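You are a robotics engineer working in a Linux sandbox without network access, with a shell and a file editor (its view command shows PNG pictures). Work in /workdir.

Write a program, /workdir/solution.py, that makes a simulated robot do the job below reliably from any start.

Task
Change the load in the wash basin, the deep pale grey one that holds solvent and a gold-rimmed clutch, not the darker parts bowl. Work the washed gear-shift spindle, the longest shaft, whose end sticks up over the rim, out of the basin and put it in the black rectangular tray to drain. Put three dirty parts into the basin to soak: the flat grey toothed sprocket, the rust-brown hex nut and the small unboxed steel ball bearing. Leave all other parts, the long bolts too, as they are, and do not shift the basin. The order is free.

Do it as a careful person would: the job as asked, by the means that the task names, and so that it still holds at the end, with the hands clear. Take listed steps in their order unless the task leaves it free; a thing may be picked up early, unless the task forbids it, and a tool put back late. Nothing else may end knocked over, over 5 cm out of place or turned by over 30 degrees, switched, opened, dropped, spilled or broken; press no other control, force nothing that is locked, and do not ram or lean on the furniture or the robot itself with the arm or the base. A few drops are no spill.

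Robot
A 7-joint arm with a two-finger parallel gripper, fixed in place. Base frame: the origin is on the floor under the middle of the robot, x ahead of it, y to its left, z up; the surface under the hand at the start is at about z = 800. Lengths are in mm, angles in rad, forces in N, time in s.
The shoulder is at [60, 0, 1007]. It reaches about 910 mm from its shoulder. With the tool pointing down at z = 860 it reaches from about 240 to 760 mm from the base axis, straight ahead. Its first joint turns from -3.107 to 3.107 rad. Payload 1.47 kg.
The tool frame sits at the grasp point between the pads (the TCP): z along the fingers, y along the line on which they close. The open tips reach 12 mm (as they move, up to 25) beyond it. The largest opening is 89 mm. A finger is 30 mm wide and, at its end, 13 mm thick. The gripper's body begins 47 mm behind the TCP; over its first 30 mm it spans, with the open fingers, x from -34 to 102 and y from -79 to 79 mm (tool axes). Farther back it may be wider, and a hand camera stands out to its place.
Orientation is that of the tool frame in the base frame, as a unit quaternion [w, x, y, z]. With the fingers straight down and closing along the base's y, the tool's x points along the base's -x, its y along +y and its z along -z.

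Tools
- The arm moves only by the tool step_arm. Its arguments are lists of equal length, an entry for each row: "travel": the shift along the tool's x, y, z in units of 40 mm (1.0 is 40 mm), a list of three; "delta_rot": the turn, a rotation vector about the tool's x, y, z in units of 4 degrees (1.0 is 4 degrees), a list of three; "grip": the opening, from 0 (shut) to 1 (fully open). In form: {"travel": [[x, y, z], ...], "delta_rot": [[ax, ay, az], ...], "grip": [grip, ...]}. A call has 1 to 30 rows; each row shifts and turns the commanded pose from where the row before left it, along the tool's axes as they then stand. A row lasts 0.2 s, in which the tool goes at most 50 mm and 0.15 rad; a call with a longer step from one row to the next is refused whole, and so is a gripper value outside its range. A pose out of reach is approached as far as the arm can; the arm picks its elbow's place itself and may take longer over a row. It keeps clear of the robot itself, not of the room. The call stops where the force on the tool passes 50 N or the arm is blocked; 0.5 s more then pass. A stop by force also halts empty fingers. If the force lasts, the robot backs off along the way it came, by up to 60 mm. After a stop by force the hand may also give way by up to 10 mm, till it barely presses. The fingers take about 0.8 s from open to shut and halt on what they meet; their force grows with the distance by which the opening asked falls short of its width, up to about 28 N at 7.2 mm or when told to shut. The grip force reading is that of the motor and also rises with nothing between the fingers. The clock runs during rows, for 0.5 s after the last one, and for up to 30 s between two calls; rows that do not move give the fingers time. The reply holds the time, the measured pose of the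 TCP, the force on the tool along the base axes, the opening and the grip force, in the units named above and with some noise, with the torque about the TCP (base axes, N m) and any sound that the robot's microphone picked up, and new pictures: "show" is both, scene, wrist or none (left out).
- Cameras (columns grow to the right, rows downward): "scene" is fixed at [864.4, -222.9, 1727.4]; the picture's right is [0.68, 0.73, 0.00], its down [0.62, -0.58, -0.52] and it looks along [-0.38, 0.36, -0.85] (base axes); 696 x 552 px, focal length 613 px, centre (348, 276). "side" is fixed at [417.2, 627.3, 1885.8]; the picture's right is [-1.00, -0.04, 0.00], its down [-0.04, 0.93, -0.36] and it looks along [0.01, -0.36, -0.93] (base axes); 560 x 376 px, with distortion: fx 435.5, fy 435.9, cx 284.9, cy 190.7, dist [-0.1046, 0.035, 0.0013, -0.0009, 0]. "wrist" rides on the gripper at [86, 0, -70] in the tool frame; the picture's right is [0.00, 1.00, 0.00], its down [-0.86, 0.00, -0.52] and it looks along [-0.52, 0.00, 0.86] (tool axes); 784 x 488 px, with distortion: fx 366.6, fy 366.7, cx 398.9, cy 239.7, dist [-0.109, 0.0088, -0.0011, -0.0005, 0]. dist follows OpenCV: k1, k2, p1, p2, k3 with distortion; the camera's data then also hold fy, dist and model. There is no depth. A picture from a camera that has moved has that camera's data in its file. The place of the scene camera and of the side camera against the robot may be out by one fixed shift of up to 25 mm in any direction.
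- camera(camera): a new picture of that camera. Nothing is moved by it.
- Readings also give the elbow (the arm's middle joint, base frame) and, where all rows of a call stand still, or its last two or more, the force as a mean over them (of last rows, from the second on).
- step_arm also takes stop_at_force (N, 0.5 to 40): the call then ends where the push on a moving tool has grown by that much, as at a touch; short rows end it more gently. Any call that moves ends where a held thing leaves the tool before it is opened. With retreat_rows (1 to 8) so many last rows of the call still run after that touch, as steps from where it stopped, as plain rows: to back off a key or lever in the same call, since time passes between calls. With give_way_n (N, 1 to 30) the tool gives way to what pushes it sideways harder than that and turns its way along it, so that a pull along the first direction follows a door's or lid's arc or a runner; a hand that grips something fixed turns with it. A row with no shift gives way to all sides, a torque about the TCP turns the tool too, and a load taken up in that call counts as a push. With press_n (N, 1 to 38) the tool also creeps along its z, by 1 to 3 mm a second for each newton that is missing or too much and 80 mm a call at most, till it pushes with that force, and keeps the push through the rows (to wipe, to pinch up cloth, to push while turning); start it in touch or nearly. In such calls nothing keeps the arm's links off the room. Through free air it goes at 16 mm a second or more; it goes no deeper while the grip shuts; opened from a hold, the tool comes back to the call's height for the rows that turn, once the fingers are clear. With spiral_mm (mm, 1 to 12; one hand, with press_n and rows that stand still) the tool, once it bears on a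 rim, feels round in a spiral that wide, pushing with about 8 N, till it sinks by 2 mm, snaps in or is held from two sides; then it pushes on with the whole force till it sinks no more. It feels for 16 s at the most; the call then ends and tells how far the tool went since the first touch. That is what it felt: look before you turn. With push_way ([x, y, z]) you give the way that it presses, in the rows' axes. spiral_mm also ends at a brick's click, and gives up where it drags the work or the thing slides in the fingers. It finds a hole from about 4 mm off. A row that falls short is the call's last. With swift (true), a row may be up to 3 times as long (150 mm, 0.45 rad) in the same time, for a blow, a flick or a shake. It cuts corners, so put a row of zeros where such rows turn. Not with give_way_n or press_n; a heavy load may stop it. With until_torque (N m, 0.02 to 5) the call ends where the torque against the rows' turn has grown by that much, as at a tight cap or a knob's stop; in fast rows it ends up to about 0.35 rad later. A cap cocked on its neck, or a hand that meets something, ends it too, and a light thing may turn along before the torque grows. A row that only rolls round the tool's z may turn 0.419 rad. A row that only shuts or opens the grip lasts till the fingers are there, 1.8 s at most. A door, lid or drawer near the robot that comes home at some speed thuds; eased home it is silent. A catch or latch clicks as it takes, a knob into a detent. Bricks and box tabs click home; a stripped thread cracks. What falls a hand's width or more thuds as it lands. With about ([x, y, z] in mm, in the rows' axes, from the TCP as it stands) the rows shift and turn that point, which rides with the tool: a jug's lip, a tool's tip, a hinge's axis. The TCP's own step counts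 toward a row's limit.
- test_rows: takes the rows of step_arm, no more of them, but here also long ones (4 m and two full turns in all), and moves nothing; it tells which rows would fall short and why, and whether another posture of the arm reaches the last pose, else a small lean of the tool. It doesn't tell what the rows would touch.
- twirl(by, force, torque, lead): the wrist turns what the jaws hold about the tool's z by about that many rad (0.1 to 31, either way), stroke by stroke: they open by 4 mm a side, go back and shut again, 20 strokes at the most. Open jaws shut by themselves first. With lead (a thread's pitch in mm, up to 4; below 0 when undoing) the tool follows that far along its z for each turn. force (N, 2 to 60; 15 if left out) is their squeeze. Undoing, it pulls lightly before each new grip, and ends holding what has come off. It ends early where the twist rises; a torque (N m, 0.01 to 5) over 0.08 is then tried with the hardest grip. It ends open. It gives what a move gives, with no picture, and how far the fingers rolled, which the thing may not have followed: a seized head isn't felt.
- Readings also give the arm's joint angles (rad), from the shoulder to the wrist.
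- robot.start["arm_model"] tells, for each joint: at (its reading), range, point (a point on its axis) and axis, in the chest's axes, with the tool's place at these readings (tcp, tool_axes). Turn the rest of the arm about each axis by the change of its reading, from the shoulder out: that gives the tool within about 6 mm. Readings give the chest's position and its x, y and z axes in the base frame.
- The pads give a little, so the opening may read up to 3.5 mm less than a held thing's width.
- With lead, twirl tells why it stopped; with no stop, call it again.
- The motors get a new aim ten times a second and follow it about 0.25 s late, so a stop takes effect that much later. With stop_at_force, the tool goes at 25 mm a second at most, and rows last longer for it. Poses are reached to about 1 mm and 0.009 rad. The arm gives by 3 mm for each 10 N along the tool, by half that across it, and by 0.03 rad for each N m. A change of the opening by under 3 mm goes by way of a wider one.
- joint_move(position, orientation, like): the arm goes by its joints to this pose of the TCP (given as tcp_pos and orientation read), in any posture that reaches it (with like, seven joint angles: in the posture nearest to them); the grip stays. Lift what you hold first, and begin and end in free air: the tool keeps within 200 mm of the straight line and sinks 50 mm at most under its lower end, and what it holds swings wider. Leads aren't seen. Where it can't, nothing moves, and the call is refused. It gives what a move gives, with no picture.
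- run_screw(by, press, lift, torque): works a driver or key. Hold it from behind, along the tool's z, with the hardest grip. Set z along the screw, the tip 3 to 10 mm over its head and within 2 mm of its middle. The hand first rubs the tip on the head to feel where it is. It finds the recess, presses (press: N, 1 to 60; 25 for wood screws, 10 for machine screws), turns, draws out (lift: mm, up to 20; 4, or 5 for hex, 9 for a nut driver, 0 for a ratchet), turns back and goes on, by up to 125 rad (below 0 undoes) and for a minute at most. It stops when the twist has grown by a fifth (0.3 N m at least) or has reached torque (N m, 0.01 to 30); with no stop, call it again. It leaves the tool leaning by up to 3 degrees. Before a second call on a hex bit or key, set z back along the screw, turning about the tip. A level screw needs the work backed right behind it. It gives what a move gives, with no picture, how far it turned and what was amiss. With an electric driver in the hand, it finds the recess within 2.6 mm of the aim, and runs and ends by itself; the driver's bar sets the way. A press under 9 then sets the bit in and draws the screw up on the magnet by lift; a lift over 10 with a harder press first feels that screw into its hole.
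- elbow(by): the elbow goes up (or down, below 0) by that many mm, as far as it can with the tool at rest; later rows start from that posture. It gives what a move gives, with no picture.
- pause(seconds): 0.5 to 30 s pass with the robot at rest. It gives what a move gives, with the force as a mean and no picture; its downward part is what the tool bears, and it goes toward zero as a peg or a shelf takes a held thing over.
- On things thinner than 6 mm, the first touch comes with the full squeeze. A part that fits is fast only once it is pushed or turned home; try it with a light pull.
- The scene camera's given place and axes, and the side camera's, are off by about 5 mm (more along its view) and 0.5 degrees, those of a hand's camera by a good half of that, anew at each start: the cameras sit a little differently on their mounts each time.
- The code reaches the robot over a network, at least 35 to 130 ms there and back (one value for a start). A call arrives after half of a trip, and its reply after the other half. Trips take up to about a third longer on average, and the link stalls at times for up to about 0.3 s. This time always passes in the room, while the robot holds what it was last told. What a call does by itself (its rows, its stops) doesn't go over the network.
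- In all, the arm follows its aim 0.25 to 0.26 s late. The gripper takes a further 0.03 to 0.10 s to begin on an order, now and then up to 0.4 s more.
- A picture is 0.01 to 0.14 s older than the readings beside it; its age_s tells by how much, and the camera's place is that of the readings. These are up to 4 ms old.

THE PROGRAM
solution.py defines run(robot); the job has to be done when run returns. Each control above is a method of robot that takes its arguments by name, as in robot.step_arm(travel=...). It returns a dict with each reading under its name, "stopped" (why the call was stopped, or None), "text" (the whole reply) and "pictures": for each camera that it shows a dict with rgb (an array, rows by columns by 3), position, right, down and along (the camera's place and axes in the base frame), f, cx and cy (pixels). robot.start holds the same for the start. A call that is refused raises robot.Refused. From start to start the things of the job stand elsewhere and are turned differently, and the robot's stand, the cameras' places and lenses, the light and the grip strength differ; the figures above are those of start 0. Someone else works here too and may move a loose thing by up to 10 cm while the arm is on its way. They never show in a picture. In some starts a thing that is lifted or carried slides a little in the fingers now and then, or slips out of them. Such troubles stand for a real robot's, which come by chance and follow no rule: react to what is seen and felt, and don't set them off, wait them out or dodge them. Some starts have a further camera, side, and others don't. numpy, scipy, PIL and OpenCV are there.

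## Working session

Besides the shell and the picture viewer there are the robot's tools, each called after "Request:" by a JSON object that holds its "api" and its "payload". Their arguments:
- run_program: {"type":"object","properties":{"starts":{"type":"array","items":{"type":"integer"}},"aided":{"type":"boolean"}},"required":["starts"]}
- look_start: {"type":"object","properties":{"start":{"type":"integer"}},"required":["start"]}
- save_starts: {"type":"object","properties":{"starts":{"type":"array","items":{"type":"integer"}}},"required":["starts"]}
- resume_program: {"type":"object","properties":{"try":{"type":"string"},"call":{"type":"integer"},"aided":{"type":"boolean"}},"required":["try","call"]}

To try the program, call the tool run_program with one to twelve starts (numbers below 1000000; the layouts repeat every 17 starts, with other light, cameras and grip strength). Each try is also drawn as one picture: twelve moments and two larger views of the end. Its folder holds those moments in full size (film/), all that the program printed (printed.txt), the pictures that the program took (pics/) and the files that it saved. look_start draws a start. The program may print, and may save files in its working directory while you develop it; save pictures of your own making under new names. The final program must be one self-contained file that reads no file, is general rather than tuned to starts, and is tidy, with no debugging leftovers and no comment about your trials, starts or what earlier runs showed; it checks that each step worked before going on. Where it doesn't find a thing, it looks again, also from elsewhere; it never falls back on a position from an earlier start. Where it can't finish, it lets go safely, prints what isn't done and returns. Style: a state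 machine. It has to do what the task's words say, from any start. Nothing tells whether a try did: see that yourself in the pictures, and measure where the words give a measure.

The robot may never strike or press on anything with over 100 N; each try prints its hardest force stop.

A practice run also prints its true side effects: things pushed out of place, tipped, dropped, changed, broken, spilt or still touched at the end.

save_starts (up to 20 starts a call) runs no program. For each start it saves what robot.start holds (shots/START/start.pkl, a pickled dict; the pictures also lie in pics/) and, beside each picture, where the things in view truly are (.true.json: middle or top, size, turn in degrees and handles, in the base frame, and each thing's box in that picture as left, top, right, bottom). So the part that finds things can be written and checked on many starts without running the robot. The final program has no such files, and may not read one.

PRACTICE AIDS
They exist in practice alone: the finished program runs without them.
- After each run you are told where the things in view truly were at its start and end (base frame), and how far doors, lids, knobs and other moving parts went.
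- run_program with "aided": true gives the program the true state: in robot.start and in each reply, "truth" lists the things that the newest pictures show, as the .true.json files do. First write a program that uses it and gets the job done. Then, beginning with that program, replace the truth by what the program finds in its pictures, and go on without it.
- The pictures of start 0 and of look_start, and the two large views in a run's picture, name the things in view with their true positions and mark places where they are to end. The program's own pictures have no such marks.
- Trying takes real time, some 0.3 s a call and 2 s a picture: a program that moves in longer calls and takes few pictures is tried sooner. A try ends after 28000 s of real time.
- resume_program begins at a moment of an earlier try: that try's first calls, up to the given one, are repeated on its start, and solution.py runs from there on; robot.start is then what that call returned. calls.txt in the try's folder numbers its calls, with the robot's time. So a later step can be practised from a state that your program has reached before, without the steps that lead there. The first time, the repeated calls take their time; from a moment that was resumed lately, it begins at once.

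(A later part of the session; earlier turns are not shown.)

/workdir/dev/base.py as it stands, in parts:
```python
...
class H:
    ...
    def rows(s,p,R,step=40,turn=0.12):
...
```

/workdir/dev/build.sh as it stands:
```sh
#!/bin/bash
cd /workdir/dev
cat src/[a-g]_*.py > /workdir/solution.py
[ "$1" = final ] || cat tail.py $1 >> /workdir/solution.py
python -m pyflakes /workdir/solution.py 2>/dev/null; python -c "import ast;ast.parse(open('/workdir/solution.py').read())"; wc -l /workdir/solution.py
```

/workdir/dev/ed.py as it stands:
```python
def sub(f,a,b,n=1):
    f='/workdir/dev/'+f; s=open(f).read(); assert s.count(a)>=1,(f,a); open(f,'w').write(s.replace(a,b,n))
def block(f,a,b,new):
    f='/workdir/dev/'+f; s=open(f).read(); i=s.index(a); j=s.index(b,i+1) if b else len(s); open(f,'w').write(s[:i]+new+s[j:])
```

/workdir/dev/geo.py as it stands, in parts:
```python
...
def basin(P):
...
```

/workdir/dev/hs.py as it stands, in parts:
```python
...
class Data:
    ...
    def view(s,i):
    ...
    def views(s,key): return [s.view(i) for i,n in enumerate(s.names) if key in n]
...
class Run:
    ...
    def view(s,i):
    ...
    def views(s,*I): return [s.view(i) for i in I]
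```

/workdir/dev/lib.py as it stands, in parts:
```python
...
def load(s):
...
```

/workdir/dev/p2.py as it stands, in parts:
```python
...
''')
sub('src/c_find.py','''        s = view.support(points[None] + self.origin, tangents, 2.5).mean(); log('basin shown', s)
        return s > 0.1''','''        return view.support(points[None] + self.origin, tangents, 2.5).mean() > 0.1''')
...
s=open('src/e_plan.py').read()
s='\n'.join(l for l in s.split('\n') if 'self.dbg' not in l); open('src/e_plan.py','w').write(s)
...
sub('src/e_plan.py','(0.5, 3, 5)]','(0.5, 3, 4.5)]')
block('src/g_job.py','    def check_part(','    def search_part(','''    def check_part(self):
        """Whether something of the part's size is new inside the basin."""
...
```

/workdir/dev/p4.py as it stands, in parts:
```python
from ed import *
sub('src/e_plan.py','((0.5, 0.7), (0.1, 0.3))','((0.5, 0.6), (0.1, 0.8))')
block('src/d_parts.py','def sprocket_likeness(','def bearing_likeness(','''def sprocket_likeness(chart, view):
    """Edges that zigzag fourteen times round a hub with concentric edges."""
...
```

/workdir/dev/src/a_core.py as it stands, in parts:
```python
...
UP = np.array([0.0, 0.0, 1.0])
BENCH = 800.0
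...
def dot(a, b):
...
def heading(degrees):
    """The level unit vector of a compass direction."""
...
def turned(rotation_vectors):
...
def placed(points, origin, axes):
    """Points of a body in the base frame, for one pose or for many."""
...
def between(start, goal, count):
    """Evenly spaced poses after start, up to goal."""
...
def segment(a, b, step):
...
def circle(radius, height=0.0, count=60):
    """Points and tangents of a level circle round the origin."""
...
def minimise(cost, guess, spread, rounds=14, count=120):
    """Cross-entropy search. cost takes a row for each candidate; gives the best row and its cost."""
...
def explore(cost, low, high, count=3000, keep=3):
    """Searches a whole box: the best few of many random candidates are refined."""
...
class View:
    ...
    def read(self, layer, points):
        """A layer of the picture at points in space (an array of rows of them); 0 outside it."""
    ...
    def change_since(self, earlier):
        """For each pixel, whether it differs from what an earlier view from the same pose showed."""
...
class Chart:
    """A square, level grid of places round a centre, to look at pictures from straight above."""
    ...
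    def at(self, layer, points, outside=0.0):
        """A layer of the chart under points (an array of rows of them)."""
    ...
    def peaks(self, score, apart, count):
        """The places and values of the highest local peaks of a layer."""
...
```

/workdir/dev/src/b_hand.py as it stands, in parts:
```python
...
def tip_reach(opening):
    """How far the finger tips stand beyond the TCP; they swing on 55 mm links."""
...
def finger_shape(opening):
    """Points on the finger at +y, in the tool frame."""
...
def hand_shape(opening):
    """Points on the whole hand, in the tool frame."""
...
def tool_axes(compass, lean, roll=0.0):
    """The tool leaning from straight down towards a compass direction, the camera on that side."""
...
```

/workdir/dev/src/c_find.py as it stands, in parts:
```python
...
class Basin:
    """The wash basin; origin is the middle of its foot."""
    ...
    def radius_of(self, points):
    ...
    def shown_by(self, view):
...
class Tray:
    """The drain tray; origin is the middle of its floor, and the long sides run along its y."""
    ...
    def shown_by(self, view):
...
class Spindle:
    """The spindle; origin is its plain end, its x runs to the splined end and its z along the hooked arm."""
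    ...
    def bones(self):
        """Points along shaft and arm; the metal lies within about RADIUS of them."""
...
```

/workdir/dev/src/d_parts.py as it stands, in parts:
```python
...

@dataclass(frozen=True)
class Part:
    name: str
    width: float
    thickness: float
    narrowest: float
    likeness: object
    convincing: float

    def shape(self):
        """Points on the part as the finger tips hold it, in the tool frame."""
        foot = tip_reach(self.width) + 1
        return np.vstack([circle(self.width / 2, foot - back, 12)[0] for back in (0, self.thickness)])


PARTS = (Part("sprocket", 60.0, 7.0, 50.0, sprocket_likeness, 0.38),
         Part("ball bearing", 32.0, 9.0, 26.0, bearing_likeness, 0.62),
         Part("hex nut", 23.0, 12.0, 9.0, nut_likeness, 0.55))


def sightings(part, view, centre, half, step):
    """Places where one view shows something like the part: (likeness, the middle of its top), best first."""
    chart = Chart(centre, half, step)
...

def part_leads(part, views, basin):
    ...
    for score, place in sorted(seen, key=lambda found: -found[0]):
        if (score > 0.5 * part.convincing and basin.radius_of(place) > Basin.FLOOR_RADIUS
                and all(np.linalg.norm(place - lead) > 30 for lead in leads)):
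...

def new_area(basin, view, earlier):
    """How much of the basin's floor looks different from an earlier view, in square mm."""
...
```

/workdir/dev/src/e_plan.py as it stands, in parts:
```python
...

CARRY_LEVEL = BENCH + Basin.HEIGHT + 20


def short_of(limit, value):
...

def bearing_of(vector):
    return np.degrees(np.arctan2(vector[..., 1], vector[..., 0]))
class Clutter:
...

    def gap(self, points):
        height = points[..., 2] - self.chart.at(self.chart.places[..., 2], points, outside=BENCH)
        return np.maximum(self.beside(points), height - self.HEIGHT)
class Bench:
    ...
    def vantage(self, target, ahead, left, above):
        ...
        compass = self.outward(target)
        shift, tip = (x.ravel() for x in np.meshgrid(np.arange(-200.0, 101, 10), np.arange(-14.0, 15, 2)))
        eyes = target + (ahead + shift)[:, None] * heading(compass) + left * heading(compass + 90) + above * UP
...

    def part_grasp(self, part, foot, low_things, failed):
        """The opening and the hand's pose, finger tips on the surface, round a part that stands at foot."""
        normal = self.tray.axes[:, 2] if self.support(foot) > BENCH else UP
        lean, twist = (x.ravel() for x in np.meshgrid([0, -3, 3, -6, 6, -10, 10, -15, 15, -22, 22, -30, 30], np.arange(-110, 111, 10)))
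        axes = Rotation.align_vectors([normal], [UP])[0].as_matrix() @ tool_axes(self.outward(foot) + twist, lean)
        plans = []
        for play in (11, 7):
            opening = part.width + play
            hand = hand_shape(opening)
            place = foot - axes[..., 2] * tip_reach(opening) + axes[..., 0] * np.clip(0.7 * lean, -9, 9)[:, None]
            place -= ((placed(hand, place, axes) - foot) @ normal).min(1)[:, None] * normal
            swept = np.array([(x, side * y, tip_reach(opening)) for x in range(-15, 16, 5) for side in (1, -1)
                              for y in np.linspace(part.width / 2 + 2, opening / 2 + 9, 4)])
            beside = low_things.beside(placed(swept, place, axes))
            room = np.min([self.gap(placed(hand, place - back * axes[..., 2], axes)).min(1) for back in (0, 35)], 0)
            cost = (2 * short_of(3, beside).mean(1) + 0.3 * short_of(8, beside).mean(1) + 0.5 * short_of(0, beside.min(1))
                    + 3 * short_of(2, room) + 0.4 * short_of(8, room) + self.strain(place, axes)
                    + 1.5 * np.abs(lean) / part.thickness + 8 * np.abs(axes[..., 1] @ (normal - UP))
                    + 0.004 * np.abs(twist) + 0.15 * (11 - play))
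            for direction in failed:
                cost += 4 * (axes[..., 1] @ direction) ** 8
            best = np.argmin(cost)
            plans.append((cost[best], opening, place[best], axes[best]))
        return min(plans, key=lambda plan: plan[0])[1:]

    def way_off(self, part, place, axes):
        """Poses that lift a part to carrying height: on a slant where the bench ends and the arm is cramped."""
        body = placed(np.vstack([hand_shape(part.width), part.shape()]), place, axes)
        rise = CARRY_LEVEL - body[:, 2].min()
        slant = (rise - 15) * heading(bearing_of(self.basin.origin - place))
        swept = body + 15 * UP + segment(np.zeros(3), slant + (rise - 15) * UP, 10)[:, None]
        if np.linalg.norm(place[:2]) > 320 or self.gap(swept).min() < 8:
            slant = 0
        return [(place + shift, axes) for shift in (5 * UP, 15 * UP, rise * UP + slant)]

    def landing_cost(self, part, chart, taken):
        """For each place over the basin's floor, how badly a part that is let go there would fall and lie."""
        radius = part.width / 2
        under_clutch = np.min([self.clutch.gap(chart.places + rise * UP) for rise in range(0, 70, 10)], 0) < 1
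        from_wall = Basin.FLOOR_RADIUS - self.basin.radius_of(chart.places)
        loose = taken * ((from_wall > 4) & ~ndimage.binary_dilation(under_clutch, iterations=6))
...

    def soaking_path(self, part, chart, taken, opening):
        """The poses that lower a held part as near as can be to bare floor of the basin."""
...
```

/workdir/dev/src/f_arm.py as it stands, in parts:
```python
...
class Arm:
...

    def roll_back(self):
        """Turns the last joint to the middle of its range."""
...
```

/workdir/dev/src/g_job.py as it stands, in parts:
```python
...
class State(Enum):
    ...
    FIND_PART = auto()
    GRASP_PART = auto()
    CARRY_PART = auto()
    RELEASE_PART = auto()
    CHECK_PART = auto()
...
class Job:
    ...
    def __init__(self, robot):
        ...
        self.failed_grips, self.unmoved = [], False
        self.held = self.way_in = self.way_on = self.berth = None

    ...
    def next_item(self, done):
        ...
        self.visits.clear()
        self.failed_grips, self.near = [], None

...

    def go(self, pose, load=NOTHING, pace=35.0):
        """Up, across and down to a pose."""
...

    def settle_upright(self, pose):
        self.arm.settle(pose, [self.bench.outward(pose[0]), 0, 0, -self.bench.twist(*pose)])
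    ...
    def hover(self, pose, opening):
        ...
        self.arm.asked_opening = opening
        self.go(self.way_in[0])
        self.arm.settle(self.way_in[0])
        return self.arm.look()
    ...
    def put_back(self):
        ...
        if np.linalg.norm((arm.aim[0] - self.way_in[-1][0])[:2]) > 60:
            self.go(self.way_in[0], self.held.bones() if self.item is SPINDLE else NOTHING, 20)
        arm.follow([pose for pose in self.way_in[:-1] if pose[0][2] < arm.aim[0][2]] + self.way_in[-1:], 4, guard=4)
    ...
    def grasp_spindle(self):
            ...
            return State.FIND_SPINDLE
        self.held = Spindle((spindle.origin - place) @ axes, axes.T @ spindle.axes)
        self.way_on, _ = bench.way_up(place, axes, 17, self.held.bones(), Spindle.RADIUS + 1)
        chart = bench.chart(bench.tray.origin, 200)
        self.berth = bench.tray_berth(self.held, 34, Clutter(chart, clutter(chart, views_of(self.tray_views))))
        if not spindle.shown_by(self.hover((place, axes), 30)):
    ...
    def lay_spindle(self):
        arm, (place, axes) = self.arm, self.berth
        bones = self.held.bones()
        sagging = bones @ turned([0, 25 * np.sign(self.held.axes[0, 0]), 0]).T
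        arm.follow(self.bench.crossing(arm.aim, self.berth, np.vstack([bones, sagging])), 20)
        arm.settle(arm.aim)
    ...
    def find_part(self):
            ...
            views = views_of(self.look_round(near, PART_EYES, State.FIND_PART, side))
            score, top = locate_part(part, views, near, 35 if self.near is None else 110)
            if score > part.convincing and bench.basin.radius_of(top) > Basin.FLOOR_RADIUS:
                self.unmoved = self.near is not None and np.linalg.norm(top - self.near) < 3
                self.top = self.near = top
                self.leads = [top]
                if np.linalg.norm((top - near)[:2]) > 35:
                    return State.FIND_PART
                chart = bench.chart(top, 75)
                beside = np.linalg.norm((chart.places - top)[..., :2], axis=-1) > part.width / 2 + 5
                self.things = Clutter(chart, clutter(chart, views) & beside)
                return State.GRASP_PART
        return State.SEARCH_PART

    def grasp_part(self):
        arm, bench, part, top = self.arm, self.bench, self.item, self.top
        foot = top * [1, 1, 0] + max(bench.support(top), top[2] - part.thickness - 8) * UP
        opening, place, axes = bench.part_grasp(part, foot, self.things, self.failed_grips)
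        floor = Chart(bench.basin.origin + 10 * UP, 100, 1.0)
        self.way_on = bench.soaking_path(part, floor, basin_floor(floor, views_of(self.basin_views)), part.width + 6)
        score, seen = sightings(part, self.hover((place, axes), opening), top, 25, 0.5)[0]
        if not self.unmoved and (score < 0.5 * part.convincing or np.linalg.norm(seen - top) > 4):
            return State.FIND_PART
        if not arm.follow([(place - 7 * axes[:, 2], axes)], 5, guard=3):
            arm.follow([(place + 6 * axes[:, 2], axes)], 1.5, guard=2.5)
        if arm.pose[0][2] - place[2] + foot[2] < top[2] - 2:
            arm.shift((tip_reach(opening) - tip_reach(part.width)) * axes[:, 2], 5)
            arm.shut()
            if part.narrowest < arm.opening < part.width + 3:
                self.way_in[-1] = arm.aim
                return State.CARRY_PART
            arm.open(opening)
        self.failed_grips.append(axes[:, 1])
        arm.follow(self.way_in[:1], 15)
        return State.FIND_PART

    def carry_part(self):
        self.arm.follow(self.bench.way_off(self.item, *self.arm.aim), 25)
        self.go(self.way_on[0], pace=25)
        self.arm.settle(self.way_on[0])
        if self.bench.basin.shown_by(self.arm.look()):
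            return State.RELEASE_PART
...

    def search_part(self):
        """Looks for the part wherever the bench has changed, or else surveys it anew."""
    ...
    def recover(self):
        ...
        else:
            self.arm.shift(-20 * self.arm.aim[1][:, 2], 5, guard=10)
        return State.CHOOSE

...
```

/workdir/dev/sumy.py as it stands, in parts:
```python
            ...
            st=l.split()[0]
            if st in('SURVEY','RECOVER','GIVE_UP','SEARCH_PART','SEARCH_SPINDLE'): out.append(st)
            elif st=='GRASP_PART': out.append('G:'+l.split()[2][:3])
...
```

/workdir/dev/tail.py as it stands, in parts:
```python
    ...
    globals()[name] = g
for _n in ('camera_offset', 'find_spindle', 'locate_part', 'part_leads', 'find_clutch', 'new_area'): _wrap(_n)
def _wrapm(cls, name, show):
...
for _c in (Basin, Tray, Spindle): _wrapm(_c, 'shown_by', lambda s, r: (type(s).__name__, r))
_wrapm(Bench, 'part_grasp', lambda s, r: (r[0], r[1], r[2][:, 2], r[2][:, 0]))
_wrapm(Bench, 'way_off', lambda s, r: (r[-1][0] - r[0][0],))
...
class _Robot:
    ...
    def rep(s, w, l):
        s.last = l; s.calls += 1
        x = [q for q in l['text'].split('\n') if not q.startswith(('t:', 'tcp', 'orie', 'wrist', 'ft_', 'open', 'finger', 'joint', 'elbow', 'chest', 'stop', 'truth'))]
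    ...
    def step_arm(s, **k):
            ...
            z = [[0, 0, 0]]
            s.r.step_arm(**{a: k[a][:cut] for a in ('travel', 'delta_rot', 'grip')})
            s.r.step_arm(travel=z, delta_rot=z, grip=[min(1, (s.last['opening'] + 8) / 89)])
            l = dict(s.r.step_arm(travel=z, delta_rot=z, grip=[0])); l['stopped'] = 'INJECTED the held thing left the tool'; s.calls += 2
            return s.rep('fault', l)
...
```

```bash
cd /workdir/dev; cat > p5.py <<'EOF'
from ed import *
block('src/d_parts.py','@dataclass(frozen=True)','def sightings(','''@dataclass(frozen=True)
class Part:
    """A dirty part. A convincing likeness names it anywhere, a plausible one near where it was last."""
    name: str
    width: float
    thickness: float
    narrowest: float
    likeness: object
    convincing: float
    plausible: float

    def shape(self):
        """Points round the part, from the middle of its top."""
        return np.vstack([circle(self.width / 2, height, 12)[0] for height in (0, -self.thickness)])


PARTS = (Part("sprocket", 60.0, 7.0, 50.0, sprocket_likeness, 0.42, 0.33),
         Part("ball bearing", 32.0, 9.0, 26.0, bearing_likeness, 0.62, 0.58),
         Part("hex nut", 23.0, 12.0, 9.0, nut_likeness, 0.62, 0.42))


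''')
sub('src/d_parts.py','score > 0.5 * part.convincing and','score > 0.7 * part.plausible and')
block('src/d_parts.py','def new_area(',None,'''def newcomer(basin, views, earlier):
    """Where something new lies in or on the basin, and its area; the views agree on it only at its own height."""
    changes = [np.float32(view.change_since(before)) for view, before in zip(views, earlier)]
    found = []
    for height in range(10, 110, 10):
        chart = Chart(basin.origin + height * UP, 150, 1.0)
        inside = basin.radius_of(chart.places) < 96 + 0.5 * height
        seen = np.array([view.read(change, chart.places) * inside for view, change in zip(views, changes)])
        shared = np.maximum(seen.sum(0) - 1, 0)
        middle = np.average(chart.places, (0, 1), shared + 1e-9)
        found.append((shared.sum() / (seen.sum() + 1) - 0.001 * height, middle, seen.sum() / len(views)))
    return max(found, key=lambda item: item[0])[1:]
''')
block('src/e_plan.py','    def part_grasp(','    def landing_cost(','''    def part_grasp(self, part, foot, low_things, failed):
        """The opening and the hand's pose round a part that stands at foot, and the least room on the way in."""
        normal = self.tray.axes[:, 2] if self.support(foot) > BENCH else UP
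        leans = np.outer([3, 6, 10, 15, 20, 25, 30], [1, -1]).ravel()
        lean, twist, aside = (x.ravel() for x in np.meshgrid([0, *leans], np.arange(-120, 121, 10), [0, -4, 4, -8, 8]))
        axes = Rotation.align_vectors([normal], [UP])[0].as_matrix() @ tool_axes(self.outward(foot) + twist, lean)
        plans = []
        for play in (11, 7):
            opening = part.width + play
            hand = hand_shape(opening)
            place = foot - axes[..., 2] * tip_reach(opening) + axes[..., 0] * aside[:, None]
            lift = -((placed(hand, place, axes) - foot) @ normal).min(1)
            place += lift[:, None] * normal
            swept = np.array([(x, side * y, tip_reach(opening)) for x in range(-15, 16, 5) for side in (1, -1)
                              for y in np.linspace(part.width / 2 + 2, opening / 2 + 9, 4)])
            beside = low_things.beside(placed(swept, place, axes))
            room = np.min([self.gap(placed(hand, place - back * axes[..., 2], axes)).min(1)
                           for back in (0, 15, 40, 70)], 0)
            cost = (2 * short_of(3, beside).mean(1) + 0.3 * short_of(8, beside).mean(1)
                    + 0.5 * short_of(0, beside.min(1)) + 40 * (room < 1) + 2 * short_of(3, room)
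                    + 0.4 * short_of(8, room) + self.strain(place, axes)
                    + 8 * lift / part.thickness + 5 * short_of(3, part.thickness - lift) + 0.08 * np.abs(aside)
                    + 8 * np.abs(axes[..., 1] @ (normal - UP)) + 0.004 * np.abs(twist) + 0.15 * (11 - play))
            for direction in failed:
                cost += 4 * (axes[..., 1] @ direction) ** 8
            best = np.argmin(cost)
            plans.append((cost[best], opening, place[best], axes[best], room[best]))
        return min(plans, key=lambda plan: plan[0])[1:]

    def way_off(self, body, place, axes):
        """Poses that lift hand and part to carrying height: slanting inward where the bench ends, else
        straight up, or back along the fingers from under a rim."""
        points = placed(body, place, axes)
        rise = CARRY_LEVEL - points[:, 2].min()
        ways = [(15 * way, rise * way) for way in (UP, axes[:, 2] / axes[2, 2])]
        if np.linalg.norm(place[:2]) < 320:
            ways.insert(0, (15 * UP, rise * UP + (rise - 15) * heading(bearing_of(self.basin.origin - place))))
        low, high = max(ways, key=lambda way: min(self.gap(points + segment(*way, 8)[:, None]).min(), 6))
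        return [(place + shift, axes) for shift in (low / 3, low, high)]

''')
block('src/e_plan.py','    def soaking_path(',None,'''    def soaking_path(self, part, load, chart, taken):
        """The poses that lower a held part (load, in the tool frame) as near as can be to bare basin floor."""
        opening, middle = part.width + RELEASE_PLAY, load.mean(0)
        body = np.vstack([hand_shape(opening), load])
        body = body[body[:, 2] > -100]
        landing = self.landing_cost(part, chart, taken)
        around = Chart(self.basin.origin, 135, 1.5)
        reliefs = self.relief(around)
        upright = tool_axes(self.outward(self.basin.origin), 0)

        def poses(rows, relief):
            axes = turned(rows[:, 2:] * [1, 1, 0]) @ turned(rows[:, 4:] * UP) @ upright
            place = self.basin.origin + np.insert(rows[:, :2], 2, 0, axis=1) - axes @ middle
            points = placed(body, place, axes)
            rise = (np.maximum(around.at(relief, points), BENCH + lowest) - points[..., 2]).max(1)
            return place + rise[:, None] * UP, axes

        def cost_over(relief):
            def cost(rows):
                place, axes = poses(rows, relief)
                spot = place + axes @ middle
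                return (chart.at(landing, spot[None], 50.0)[0] + 0.16 * (spot[:, 2] - BENCH) + self.strain(place, axes)
                        + 0.002 * dot(rows[:, 2:4], rows[:, 2:4]) + 0.003 * np.abs(rows[:, 4]))
            return cost

        for lowest in (12, 45, 70, 110):
            fits = []
            for (spot, _), first in itertools.product(chart.peaks(-landing, 25, 4), (0, 2)):
                guess, span = np.r_[(spot - self.basin.origin)[:2], 0, -20, 0], np.array([12, 12, 35, 30, 100])
                row, misfit = explore(cost_over(reliefs[first]), guess - span, guess + span, 4000, 2)
                for relief in reliefs[first + 1:]:
                    row, misfit = minimise(cost_over(relief), row, [3, 3, 3, 3, 5], 10)
                fits.append((misfit, row))
            _, row = min(fits, key=lambda fit: fit[0])
            release = tuple(x[0] for x in poses(row[None], reliefs[-1]))
            path, room = self.way_up(*release, opening, load, 0)
            if room > 2:
                break
        return path[::-1] + [release]
''')
sub('src/e_plan.py','CARRY_LEVEL = BENCH + Basin.HEIGHT + 20\n','CARRY_LEVEL = BENCH + Basin.HEIGHT + 20\nRELEASE_PLAY = 6.0\n')
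EOF
python p5.py; cat > t35.py <<'EOF'
from t21 import *
R=known('010_start0'); b=R.b; c=Chart(np.zeros(3),10,1); none=Clutter(c,np.zeros((21,21),bool))
def show(tag,part,foot):
    t=time.time(); op,pl,ax,room=b.part_grasp(part,foot,none,[]); lift=(pl+ax[:,2]*tip_reach(op)-foot)
    print(tag,part.name[:4],foot.round(),'op',op,'lean %.0f tw %.0f aside %.0f lift %.1f room %.1f strain %.0f'%(np.degrees(np.arccos(-ax[2,2])),b.twist(pl,ax),lift@ax[:,0],lift[2],room,b.strain(pl,ax)),round(time.time()-t,1))
for part in PARTS:
    r=part.width/2
    for a in (130,180,230): show('basin',part,b.basin.origin+(92.5+r)*heading(a))
    for x,y in ((1,0),(0,-1),(-1,-1),(1,-1)):
        h=Tray.HALF-r-(max(0,22-r)*.3 if x and y else 0); show('tray',part,b.tray.origin+b.tray.axes@np.array([x*h[0],y*h[1],0]))
    for x,y in ((1,-.5),(0,-1)):
        h=Tray.HALF+r+4; p=b.tray.origin+b.tray.axes@np.array([x*h[0],y*h[1],0]); p[2]=800; show('out',part,p)
EOF
python t35.py
```

```text
basin spro [724. 299. 800.] op 71.0 lean 30 tw -70 aside 10 lift 7.5 room 9.2 strain 0 10.9
basin spro [681. 205. 800.] op 71.0 lean 25 tw -20 aside 9 lift 6.3 room 3.7 strain 0 10.4
basin spro [724. 111. 800.] op 71.0 lean 30 tw 40 aside 10 lift 7.5 room 11.1 strain 0 10.7
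tray spro [571. 349. 815.] op 71.0 lean 4 tw -30 aside 0 lift 0.0 room 11.6 strain 0 10.3
tray spro [491. 218. 809.] op 71.0 lean 4 tw 60 aside 0 lift 0.0 room 13.0 strain 0 10.8
tray spro [411. 219. 803.] op 71.0 lean 4 tw -80 aside 0 lift 0.0 room -1.8 strain 0 10.0
tray spro [570. 218. 815.] op 71.0 lean 4 tw 20 aside 0 lift 0.0 room -1.6 strain 0 9.0
out spro [635. 251. 800.] op 67.0 lean 3 tw -30 aside 8 lift 0.8 room 1.9 strain 0 8.9
out spro [490. 154. 800.] op 71.0 lean 3 tw 71 aside -8 lift 0.8 room 4.5 strain 0 7.5
basin ball [733. 288. 800.] op 43.0 lean 25 tw -71 aside -1 lift 6.3 room 3.1 strain 0 8.1
basin ball [695. 205. 800.] op 43.0 lean 25 tw -20 aside -1 lift 6.3 room 3.1 strain 0 7.6
basin ball [733. 122. 800.] op 43.0 lean 25 tw 41 aside 3 lift 6.3 room 1.6 strain 0 7.8
tray ball [585. 348. 816.] op 43.0 lean 4 tw -30 aside -8 lift -0.6 room 7.1 strain 0 7.2
tray ball [491. 204. 809.] op 43.0 lean 4 tw 59 aside 8 lift 0.1 room 7.0 strain 0 6.9
tray ball [399. 207. 802.] op 39.0 lean 4 tw -40 aside 4 lift 0.3 room -1.5 strain 0 7.6
tray ball [583. 205. 816.] op 43.0 lean 4 tw -20 aside -8 lift -0.6 room -1.6 strain 0 7.2
out ball [621. 258. 800.] op 43.0 lean 10 tw 69 aside 7 lift 2.6 room 1.1 strain 0 8.0
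out ball [490. 168. 800.] op 43.0 lean 0 tw -20 aside 8 lift 0.0 room 2.0 strain 0 8.3
basin hex  [736. 285. 800.] op 30.0 lean 20 tw -71 aside -5 lift 5.1 room 1.1 strain 0 8.1
basin hex  [699. 205. 800.] op 30.0 lean 20 tw -10 aside -5 lift 5.1 room 1.1 strain 0 10.0
basin hex  [736. 126. 800.] op 30.0 lean 20 tw 41 aside -5 lift 5.1 room 1.1 strain 0 9.4
tray hex  [590. 348. 817.] op 34.0 lean 4 tw -30 aside -8 lift -0.6 room 3.0 strain 0 7.8
tray hex  [491. 200. 809.] op 34.0 lean 4 tw 59 aside 8 lift 0.1 room 2.6 strain 0 9.4
tray hex  [396. 204. 802.] op 34.0 lean 4 tw 59 aside 8 lift -0.0 room -1.6 strain 0 7.0
tray hex  [586. 202. 816.] op 34.0 lean 4 tw -20 aside -8 lift -0.6 room -1.5 strain 0 10.2
out hex  [616. 260. 800.] op 34.0 lean 10 tw 69 aside 7 lift 2.6 room 1.1 strain 0 8.7
out hex  [490. 173. 800.] op 34.0 lean 0 tw -20 aside 8 lift 0.0 room 2.0 strain 0 8.3
```

```bash
cd /workdir/dev; cat > p6.py <<'EOF'
from ed import *
block('src/e_plan.py','    def part_grasp(','    def way_off(','''    def square_to(self, place, twist, lean):
        """Tool axes that are twisted and lean from square to the surface at a place; and its normal."""
        normal = self.tray.axes[:, 2] if self.support(place) > BENCH else UP
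        return Rotation.align_vectors([normal], [UP])[0].as_matrix() @ tool_axes(self.outward(place) + twist, lean), normal

    def roomiest(self, cost, hand, place, axes):
        """Among poses with their costs, the best once the room on the way in counts: its cost, index and room."""
        best = (np.inf, 0, 0.0)
        for rows in np.array_split(np.argsort(cost), len(cost) // 100):
            if cost[rows[0]] > best[0]:
                break
            points = placed(hand, place[rows], axes[rows])
            room = np.min([self.gap(points - back * axes[rows, None, :, 2]).min(1) for back in (0, 15, 40, 70)], 0)
            total = cost[rows] + 40 * (room < 1) + 2 * short_of(3, room) + 0.4 * short_of(8, room)
            best = min(best, *zip(total, rows, room))
        return best

    def part_grasp(self, part, foot, low_things, failed):
        """The opening and the hand's pose round a part that stands at foot, and the least room on the way in."""
        leans = np.outer([3, 6, 10, 15, 20, 25, 30], [1, -1]).ravel()
        lean, twist, aside = grid([0, *leans], np.arange(-120, 121, 10), [0, -4, 4, -8, 8])
        axes, normal = self.square_to(foot, twist, lean)
        plans = []
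        for play in (11, 7):
            opening = part.width + play
            hand = hand_shape(opening)
            place = foot - axes[..., 2] * tip_reach(opening) + axes[..., 0] * aside[:, None]
            lift = -((placed(finger_shape(opening), place, axes) - foot) @ normal).min(1)
            place += lift[:, None] * normal
            swept = np.array([(x, side * y, tip_reach(opening)) for x in range(-15, 16, 5) for side in (1, -1)
                              for y in np.linspace(part.width / 2 + 2, opening / 2 + 9, 4)])
            beside = low_things.beside(placed(swept, place, axes))
            cost = (2 * short_of(3, beside).mean(1) + 0.3 * short_of(8, beside).mean(1)
                    + 0.5 * short_of(0, beside.min(1)) + self.strain(place, axes)
                    + 8 * lift / part.thickness + 5 * short_of(3, part.thickness - lift) + 0.08 * np.abs(aside)
                    + 8 * np.abs(axes[..., 1] @ (normal - UP)) + 0.004 * np.abs(twist) + 0.15 * (11 - play))
            for direction in failed:
                cost += 4 * (axes[..., 1] @ direction) ** 8
            total, best, room = self.roomiest(cost, hand, place, axes)
            plans.append((total, opening, place[best], axes[best], room))
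        return min(plans, key=lambda plan: plan[0])[1:]

    def part_drag(self, part, top, low_things):
        """The pose that sets the shut finger tips on a hemmed-in part, the shift that draws it clear, and the room."""
        ways = heading(np.arange(0, 360, 15))
        track = top + ways[:, None] * np.linspace(5, DRAG + part.width / 2, 8)[:, None]
        way = ways[np.argmax(np.minimum(self.gap(track), low_things.beside(track) + 8).clip(max=45).mean(1))]
        lean, twist, off_middle = grid([0, -10, 10, -20, 20], np.arange(-120, 121, 10), part.width * np.arange(4) / 8)
        axes, normal = self.square_to(top, twist, lean)
        way = way - (way @ normal) * normal
        place = top + off_middle[:, None] * way - tip_reach(0) * axes[..., 2]
        cost = self.strain(place, axes) + 0.2 * off_middle + 0.3 * np.abs(lean) + 0.004 * np.abs(twist)
        _, best, room = self.roomiest(cost, hand_shape(0), place, axes)
        return place[best], axes[best], DRAG * way, room

''')
sub('src/e_plan.py','RELEASE_PLAY = 6.0\n','RELEASE_PLAY = 6.0\nDRAG = 35.0\n')
sub('src/e_plan.py','def bearing_of(','''def grid(*choices):
    """All combinations of some choices, as one array for each."""
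    return (values.ravel() for values in np.meshgrid(*choices))


def bearing_of(''')
sub('src/e_plan.py','shift, tip = (x.ravel() for x in np.meshgrid(np.arange(-200.0, 101, 10), np.arange(-14.0, 15, 2)))','shift, tip = grid(np.arange(-200.0, 101, 10), np.arange(-14.0, 15, 2))')

sub('src/f_arm.py','''    def roll_back(''','''    def wipe(self, by, force):
        """Slides the finger tips along while they press with a force (N)."""
        place, axes = self.aim
        self.step(between(self.aim, (place + by, axes), int(np.linalg.norm(by) / 3) + 1), press_n=force)
        self.aim = self.pose

    def roll_back(''')

J='src/g_job.py'
sub(J,'    GRASP_PART = auto()\n','    GRASP_PART = auto()\n    DRAG_PART = auto()\n')
sub(J,'''        self.held = self.way_in = self.way_on = self.berth = None''','''        self.load = self.way_in = self.way_on = self.berth = None''')
sub(J,'self.failed_grips, self.near = [], None','self.failed_grips, self.leads, self.near = [], [], None')
block(J,'    def go(self','    def settle_upright','''    def go(self, pose, load=NOTHING, pace=35.0, guard=None):
        """Up, across and down to a pose; with a guard (N), a touch on the way down is a hindrance."""
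        arm = self.arm
        up, *across = self.bench.crossing(arm.aim, pose, np.vstack([hand_shape(arm.opening), load]))
        if abs(arm.joints[2]) > 0.6:
            arm.follow([up], pace)
            self.settle_upright(up)
        arm.follow([up, *across] + ([] if guard else [pose]), pace)
        if guard and arm.follow([pose], 5, guard):
            raise Hindered

''')
sub(J,'''        self.go(self.way_in[0])
        self.arm.settle''','''        self.go(self.way_in[0], guard=5)
        self.arm.settle''')
sub(J,"self.held.bones() if self.item is SPINDLE else NOTHING, 20)","self.load, 20)")
sub(J,'''        self.held = Spindle((spindle.origin - place) @ axes, axes.T @ spindle.axes)
        self.way_on, _ = bench.way_up(place, axes, 17, self.held.bones(), Spindle.RADIUS + 1)''','''        held = Spindle((spindle.origin - place) @ axes, axes.T @ spindle.axes)
        self.load = held.bones()
        self.way_on, _ = bench.way_up(place, axes, 17, self.load, Spindle.RADIUS + 1)''')
sub(J,'bench.tray_berth(self.held, 34','bench.tray_berth(held, 34')
sub(J,'''        bones = self.held.bones()
        sagging = bones @ turned([0, 25 * np.sign(self.held.axes[0, 0]), 0]).T
        arm.follow(self.bench.crossing(arm.aim, self.berth, np.vstack([bones, sagging])), 20)''','''        sagging = self.load @ turned([0, -25 * np.sign(self.load[0, 0]), 0]).T
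        arm.follow(self.bench.crossing(arm.aim, self.berth, np.vstack([self.load, sagging])), 20)''')
block(J,'            score, top = locate_part(','    def search_part(','''            score, top = locate_part(part, views, near, 35 if self.near is None else 110)
            moved = np.inf if self.near is None else np.linalg.norm(top - self.near)
            if score > (part.plausible if moved < 250 else part.convincing) and not bench.basin.encloses(top):
                self.top = self.near = top
                self.leads, self.unmoved = [top], moved < 3
                if moved > 15:
                    self.failed_grips = []
                if np.linalg.norm((top - near)[:2]) > 35:
                    return State.FIND_PART
                chart = bench.chart(top, 75)
                beside = np.linalg.norm((chart.places - top)[..., :2], axis=-1) > part.width / 2 + 5
                self.things = Clutter(chart, clutter(chart, views) & beside)
                return State.GRASP_PART if len(self.failed_grips) < 3 else State.DRAG_PART
        return State.SEARCH_PART

    def grasp_part(self):
        arm, bench, part, top = self.arm, self.bench, self.item, self.top
        foot = top * [1, 1, 0] + max(bench.support(top), top[2] - part.thickness - 8) * UP
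        opening, place, axes, room = bench.part_grasp(part, foot, self.things, self.failed_grips)
        if room < 1:
            return State.DRAG_PART
        self.failed_grips.append(axes[:, 1])
        give = (tip_reach(opening) - tip_reach(part.width)) * axes[:, 2]
        self.load = (foot + part.thickness * UP + part.shape() - place - give) @ axes
        floor = Chart(bench.basin.origin + 10 * UP, 100, 1.0)
        self.way_on = bench.soaking_path(part, self.load, floor, basin_floor(floor, views_of(self.basin_views)))
        score, seen = sightings(part, self.hover((place, axes), opening), top, 25, 0.5)[0]
        if not self.unmoved and (score < 0.6 * part.plausible or np.linalg.norm(seen - top) > 4):
            self.failed_grips.pop()
            return State.FIND_PART
        if not arm.follow([(place - 7 * axes[:, 2], axes)], 5, guard=3):
            arm.follow([(place + 6 * axes[:, 2], axes)], 1.5, guard=2.5)
        if arm.pose[0][2] - place[2] + foot[2] < top[2] - 3:
            arm.shift(give, 5)
            arm.shut()
            if part.narrowest < arm.opening < part.width + 3:
                self.way_in[-1], self.failed_grips = arm.aim, []
                return State.CARRY_PART
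            arm.open(opening)
        arm.follow(self.way_in[:1], 15)
        return State.FIND_PART

    def drag_part(self):
        """Draws a part that the fingers cannot get round into the open, under their tips."""
        arm = self.arm
        place, axes, shift, room = self.bench.part_drag(self.item, self.top, self.things)
        if room < 1:
            return State.GIVE_UP
        self.hover((place, axes), 0.0)
        arm.follow([(place - 8 * axes[:, 2], axes)], 5, guard=3)
        if arm.follow([(place + 8 * axes[:, 2], axes)], 1.5, guard=2.5) and abs(arm.pose[0][2] - place[2]) < 8:
            arm.wipe(shift, 4)
        arm.shift(-60 * axes[:, 2], 15)
        self.failed_grips = []
        return State.FIND_PART

    def carry_part(self):
        arm, bench = self.arm, self.bench
        arm.follow(bench.way_off(np.vstack([hand_shape(arm.opening), self.load]), *arm.aim), 25)
        self.go(self.way_on[0], self.load, 25)
        arm.settle(self.way_on[0])
        if bench.basin.shown_by(arm.look()):
            return State.RELEASE_PART
        self.put_back()
        return State.SURVEY

    def release_part(self):
        arm, way = self.arm, self.way_on
        if arm.follow(way[1:], 5, guard=3):
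            arm.shift(3 * UP, 3)
        self.near, self.leads = arm.aim[0], []
        arm.open(self.item.width + RELEASE_PLAY)
        arm.follow([pose for pose in way[:0:-1] if pose[0][2] > self.near[2] + 2] + way[:1], 10)
        return State.CHECK_PART

    def check_part(self):
        """Whether something of the part's size is new on the basin's floor."""
        basin, earlier = self.bench.basin, self.basin_views
        self.basin_views = self.look_again(earlier)
        place, area = newcomer(basin, views_of(self.basin_views), views_of(earlier))
        if area > 0.2 * self.item.width ** 2:
            if basin.encloses(place) and place[2] < BENCH + 45:
                self.next_item(done=True)
                return State.CHOOSE
            self.leads.insert(0, place)
        return State.FIND_PART

''')
sub(J,'''            self.arm.shift(-20 * self.arm.aim[1][:, 2], 5, guard=10)
        return State.CHOOSE''','''            self.arm.shift(-20 * self.arm.aim[1][:, 2], 5, guard=10)
        return State.FIND_PART if self.leads else State.CHOOSE''')
sub('src/c_find.py','''    def gap(self, points):
        radius, height''','''    def encloses(self, point):
        return self.radius_of(point) < self.FLOOR_RADIUS + 2

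    def gap(self, points):
        radius, height''')
sub('src/d_parts.py','basin.radius_of(place) > Basin.FLOOR_RADIUS','not basin.encloses(place)')
sub('tail.py',"'new_area')","'newcomer')")
sub('tail.py',"(r[0], r[1], r[2][:, 2], r[2][:, 0]))","(r[0], r[1], r[2][:, 2], r[2][:, 0], round(r[3], 1)))\n_wrapm(Bench, 'part_drag', lambda s, r: (r[0], r[1][:, 2], r[2], round(r[3], 1)))")
sub('sumy.py',"'SEARCH_SPINDLE')","'SEARCH_SPINDLE','DRAG_PART')")
EOF
python p6.py; ./build.sh; cat > t26.py <<'EOF'
from t21 import *
for run in ('009_start9','009_start8','009_start5','009_start2','008_start11','010_start1','010_start7','010_start16','011_start4','011_start12','011_start13'):
    R=known(run); n=sum(l.startswith('CHECK_PART') for l in R.L); seq=[R.pics('FIND_BASIN',1)]+[R.pics('CHECK_PART',k) for k in range(n if run[:3]!='011' else 1)]
    out=[]
    for a,b in zip(seq,seq[1:]):
        p,area=newcomer(R.b.basin,R.views(*b),R.views(*a)); out.append(f'{(p-R.b.basin.origin).round()} {area:.0f}')
    print(run,*out)
EOF
python t26.py & sed -i 's/^for part in PARTS:/def drag(part,foot):\n    pl,ax,sh,room=b.part_drag(part,foot+part.thickness*UP,none); print("   drag",pl+ax[:,2]*tip_reach(0)-foot,ax[:,2],sh,room)\nfor part in PARTS:/; s/round(time.time()-t,1))$/round(time.time()-t,1)) if room<1 or tag=="basin" else 0; room<1 and drag(part,foot)/' t35.py; python t35.py; wait
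```

```text
1763 /workdir/solution.py
009_start9 [ -8. -64.  10.] 3595 [-59. -52.  10.] 707 [57. 37. 10.] 1129
009_start8 [-10. -60.  10.] 3205 [-56. -48.  10.] 633 [55. 18. 10.] 621
009_start5 [ -6. -64.  10.] 3453 [-52. -49.  10.] 555 [66. 32. 10.] 1344
009_start2 [ -5. -68.  10.] 3592 [-52. -51.  10.] 595 [54. 20. 10.] 628
008_start11 [ 20. -40.  10.] 5750 [-72. -24.  10.] 665 [57. 19. 10.] 950
010_start1 [-24. -50.  10.] 2135 [-69. -27.  10.] 672 [ 69. -33.  10.] 967
010_start7 [-44. -43.  10.] 1989 [-21. -66.  10.] 1043 [ -1. -41.  20.] 421
010_start16 [-30. -54.  10.] 2486 [65. 28. 10.] 1247 [-73. -19.  10.] 469
011_start4 [-113.   -0.   90.] 1811
011_start12 [-89.  41.  70.] 2900
011_start13 [-14.  31.  10.] 11758
basin spro [724. 299. 800.] op 71.0 lean 30 tw -70 aside 10 lift 7.5 room 9.2 strain 0 1.8
basin spro [681. 205. 800.] op 71.0 lean 25 tw -20 aside 9 lift 6.3 room 3.7 strain 0 6.9
basin spro [724. 111. 800.] op 71.0 lean 30 tw 40 aside 10 lift 7.5 room 11.1 strain 0 5.9
tray spro [411. 219. 803.] op 71.0 lean 4 tw -80 aside 0 lift 0.0 room -1.8 strain 0 10.3
   drag [0. 0. 7.] [ 0.08  0.   -1.  ] [24.61 24.75  1.89] 12.134132616021702
tray spro [570. 218. 815.] op 71.0 lean 4 tw 20 aside 0 lift 0.0 room -1.6 strain 0 9.3
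   drag [0. 0. 7.] [ 0.08  0.   -1.  ] [-24.61  24.75  -1.85] 12.430913879052635
basin ball [733. 288. 800.] op 43.0 lean 25 tw -71 aside -1 lift 6.3 room 3.1 strain 0 4.9
basin ball [695. 205. 800.] op 43.0 lean 25 tw -20 aside -1 lift 6.3 room 3.1 strain 0 7.3
basin ball [733. 122. 800.] op 43.0 lean 25 tw 41 aside 3 lift 6.3 room 1.6 strain 0 7.0
tray ball [399. 207. 802.] op 39.0 lean 4 tw -40 aside 4 lift 0.3 room -1.5 strain 0 9.7
   drag [5.62 5.66 9.43] [ 0.08  0.   -1.  ] [24.61 24.75  1.89] 7.644164247483646
tray ball [583. 205. 816.] op 43.0 lean 4 tw -20 aside -8 lift -0.6 room -1.6 strain 0 10.6
   drag [-5.62  5.66  8.58] [ 0.08  0.   -1.  ] [-24.61  24.75  -1.85] 6.764835103780893
basin hex  [736. 285. 800.] op 30.0 lean 20 tw -71 aside -5 lift 5.1 room 1.1 strain 0 4.2
basin hex  [699. 205. 800.] op 30.0 lean 20 tw -10 aside -5 lift 5.1 room 1.1 strain 0 8.2
basin hex  [736. 126. 800.] op 30.0 lean 20 tw 41 aside -5 lift 5.1 room 1.1 strain 0 8.2
tray hex  [396. 204. 802.] op 34.0 lean 4 tw 59 aside 8 lift -0.0 room -1.6 strain 0 10.5
   drag [ 6.06  6.1  12.47] [ 0.08  0.   -1.  ] [24.61 24.75  1.89] 6.353824810399244
tray hex  [586. 202. 816.] op 34.0 lean 4 tw -20 aside -8 lift -0.6 room -1.5 strain 0 9.7
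   drag [-6.06  6.1  11.54] [ 0.08  0.   -1.  ] [-24.61  24.75  -1.85] 5.459183916818103
```

```bash
cd /workdir/dev; python - <<'EOF'
from ed import *
sub('tail.py',"""            s.r.step_arm(**{a: k[a][:cut] for a in ('travel', 'delta_rot', 'grip')})
            s.r.step_arm(travel=z, delta_rot=z, grip=[min(1, (s.last['opening'] + 8) / 89)])
""","""            n = min(cut + 3, len(k['grip'])); cut = n - 3
            s.r.step_arm(travel=k['travel'][:n], delta_rot=k['delta_rot'][:n], grip=[0] * cut + [min(1, (s.last['opening'] + 8) / 89)] * 3)
""")
sub('tail.py',"s.calls += 2","s.calls += 1")
EOF
cat > f1.py <<'EOF'
import zlib
_done = set()
def FAULT(s, k):
    key = zlib.crc32(str(s.start['tcp_pos'] + s.start['joint angles'] + s.start['wrist_force']).encode())
    rnd = np.random.default_rng([key, len(_done), 1])
    state, item = _NOW
    n = len(k['grip'])
    if item in _done or k['grip'][0] > 0 or n < 5: return None
    early = rnd.uniform() < 0.4
    if state == 'LAY_SPINDLE' and n > 11:
        _done.add(item); return int(n * rnd.uniform(0.25, 0.7))
    if state == 'CARRY_PART' and (early or n > 11):
        _done.add(item); return max(1, int(n * rnd.uniform(0.05, 0.75))) if n > 11 else n - 3
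EOF
./build.sh f1.py
```

```text
1776 /workdir/solution.py
```

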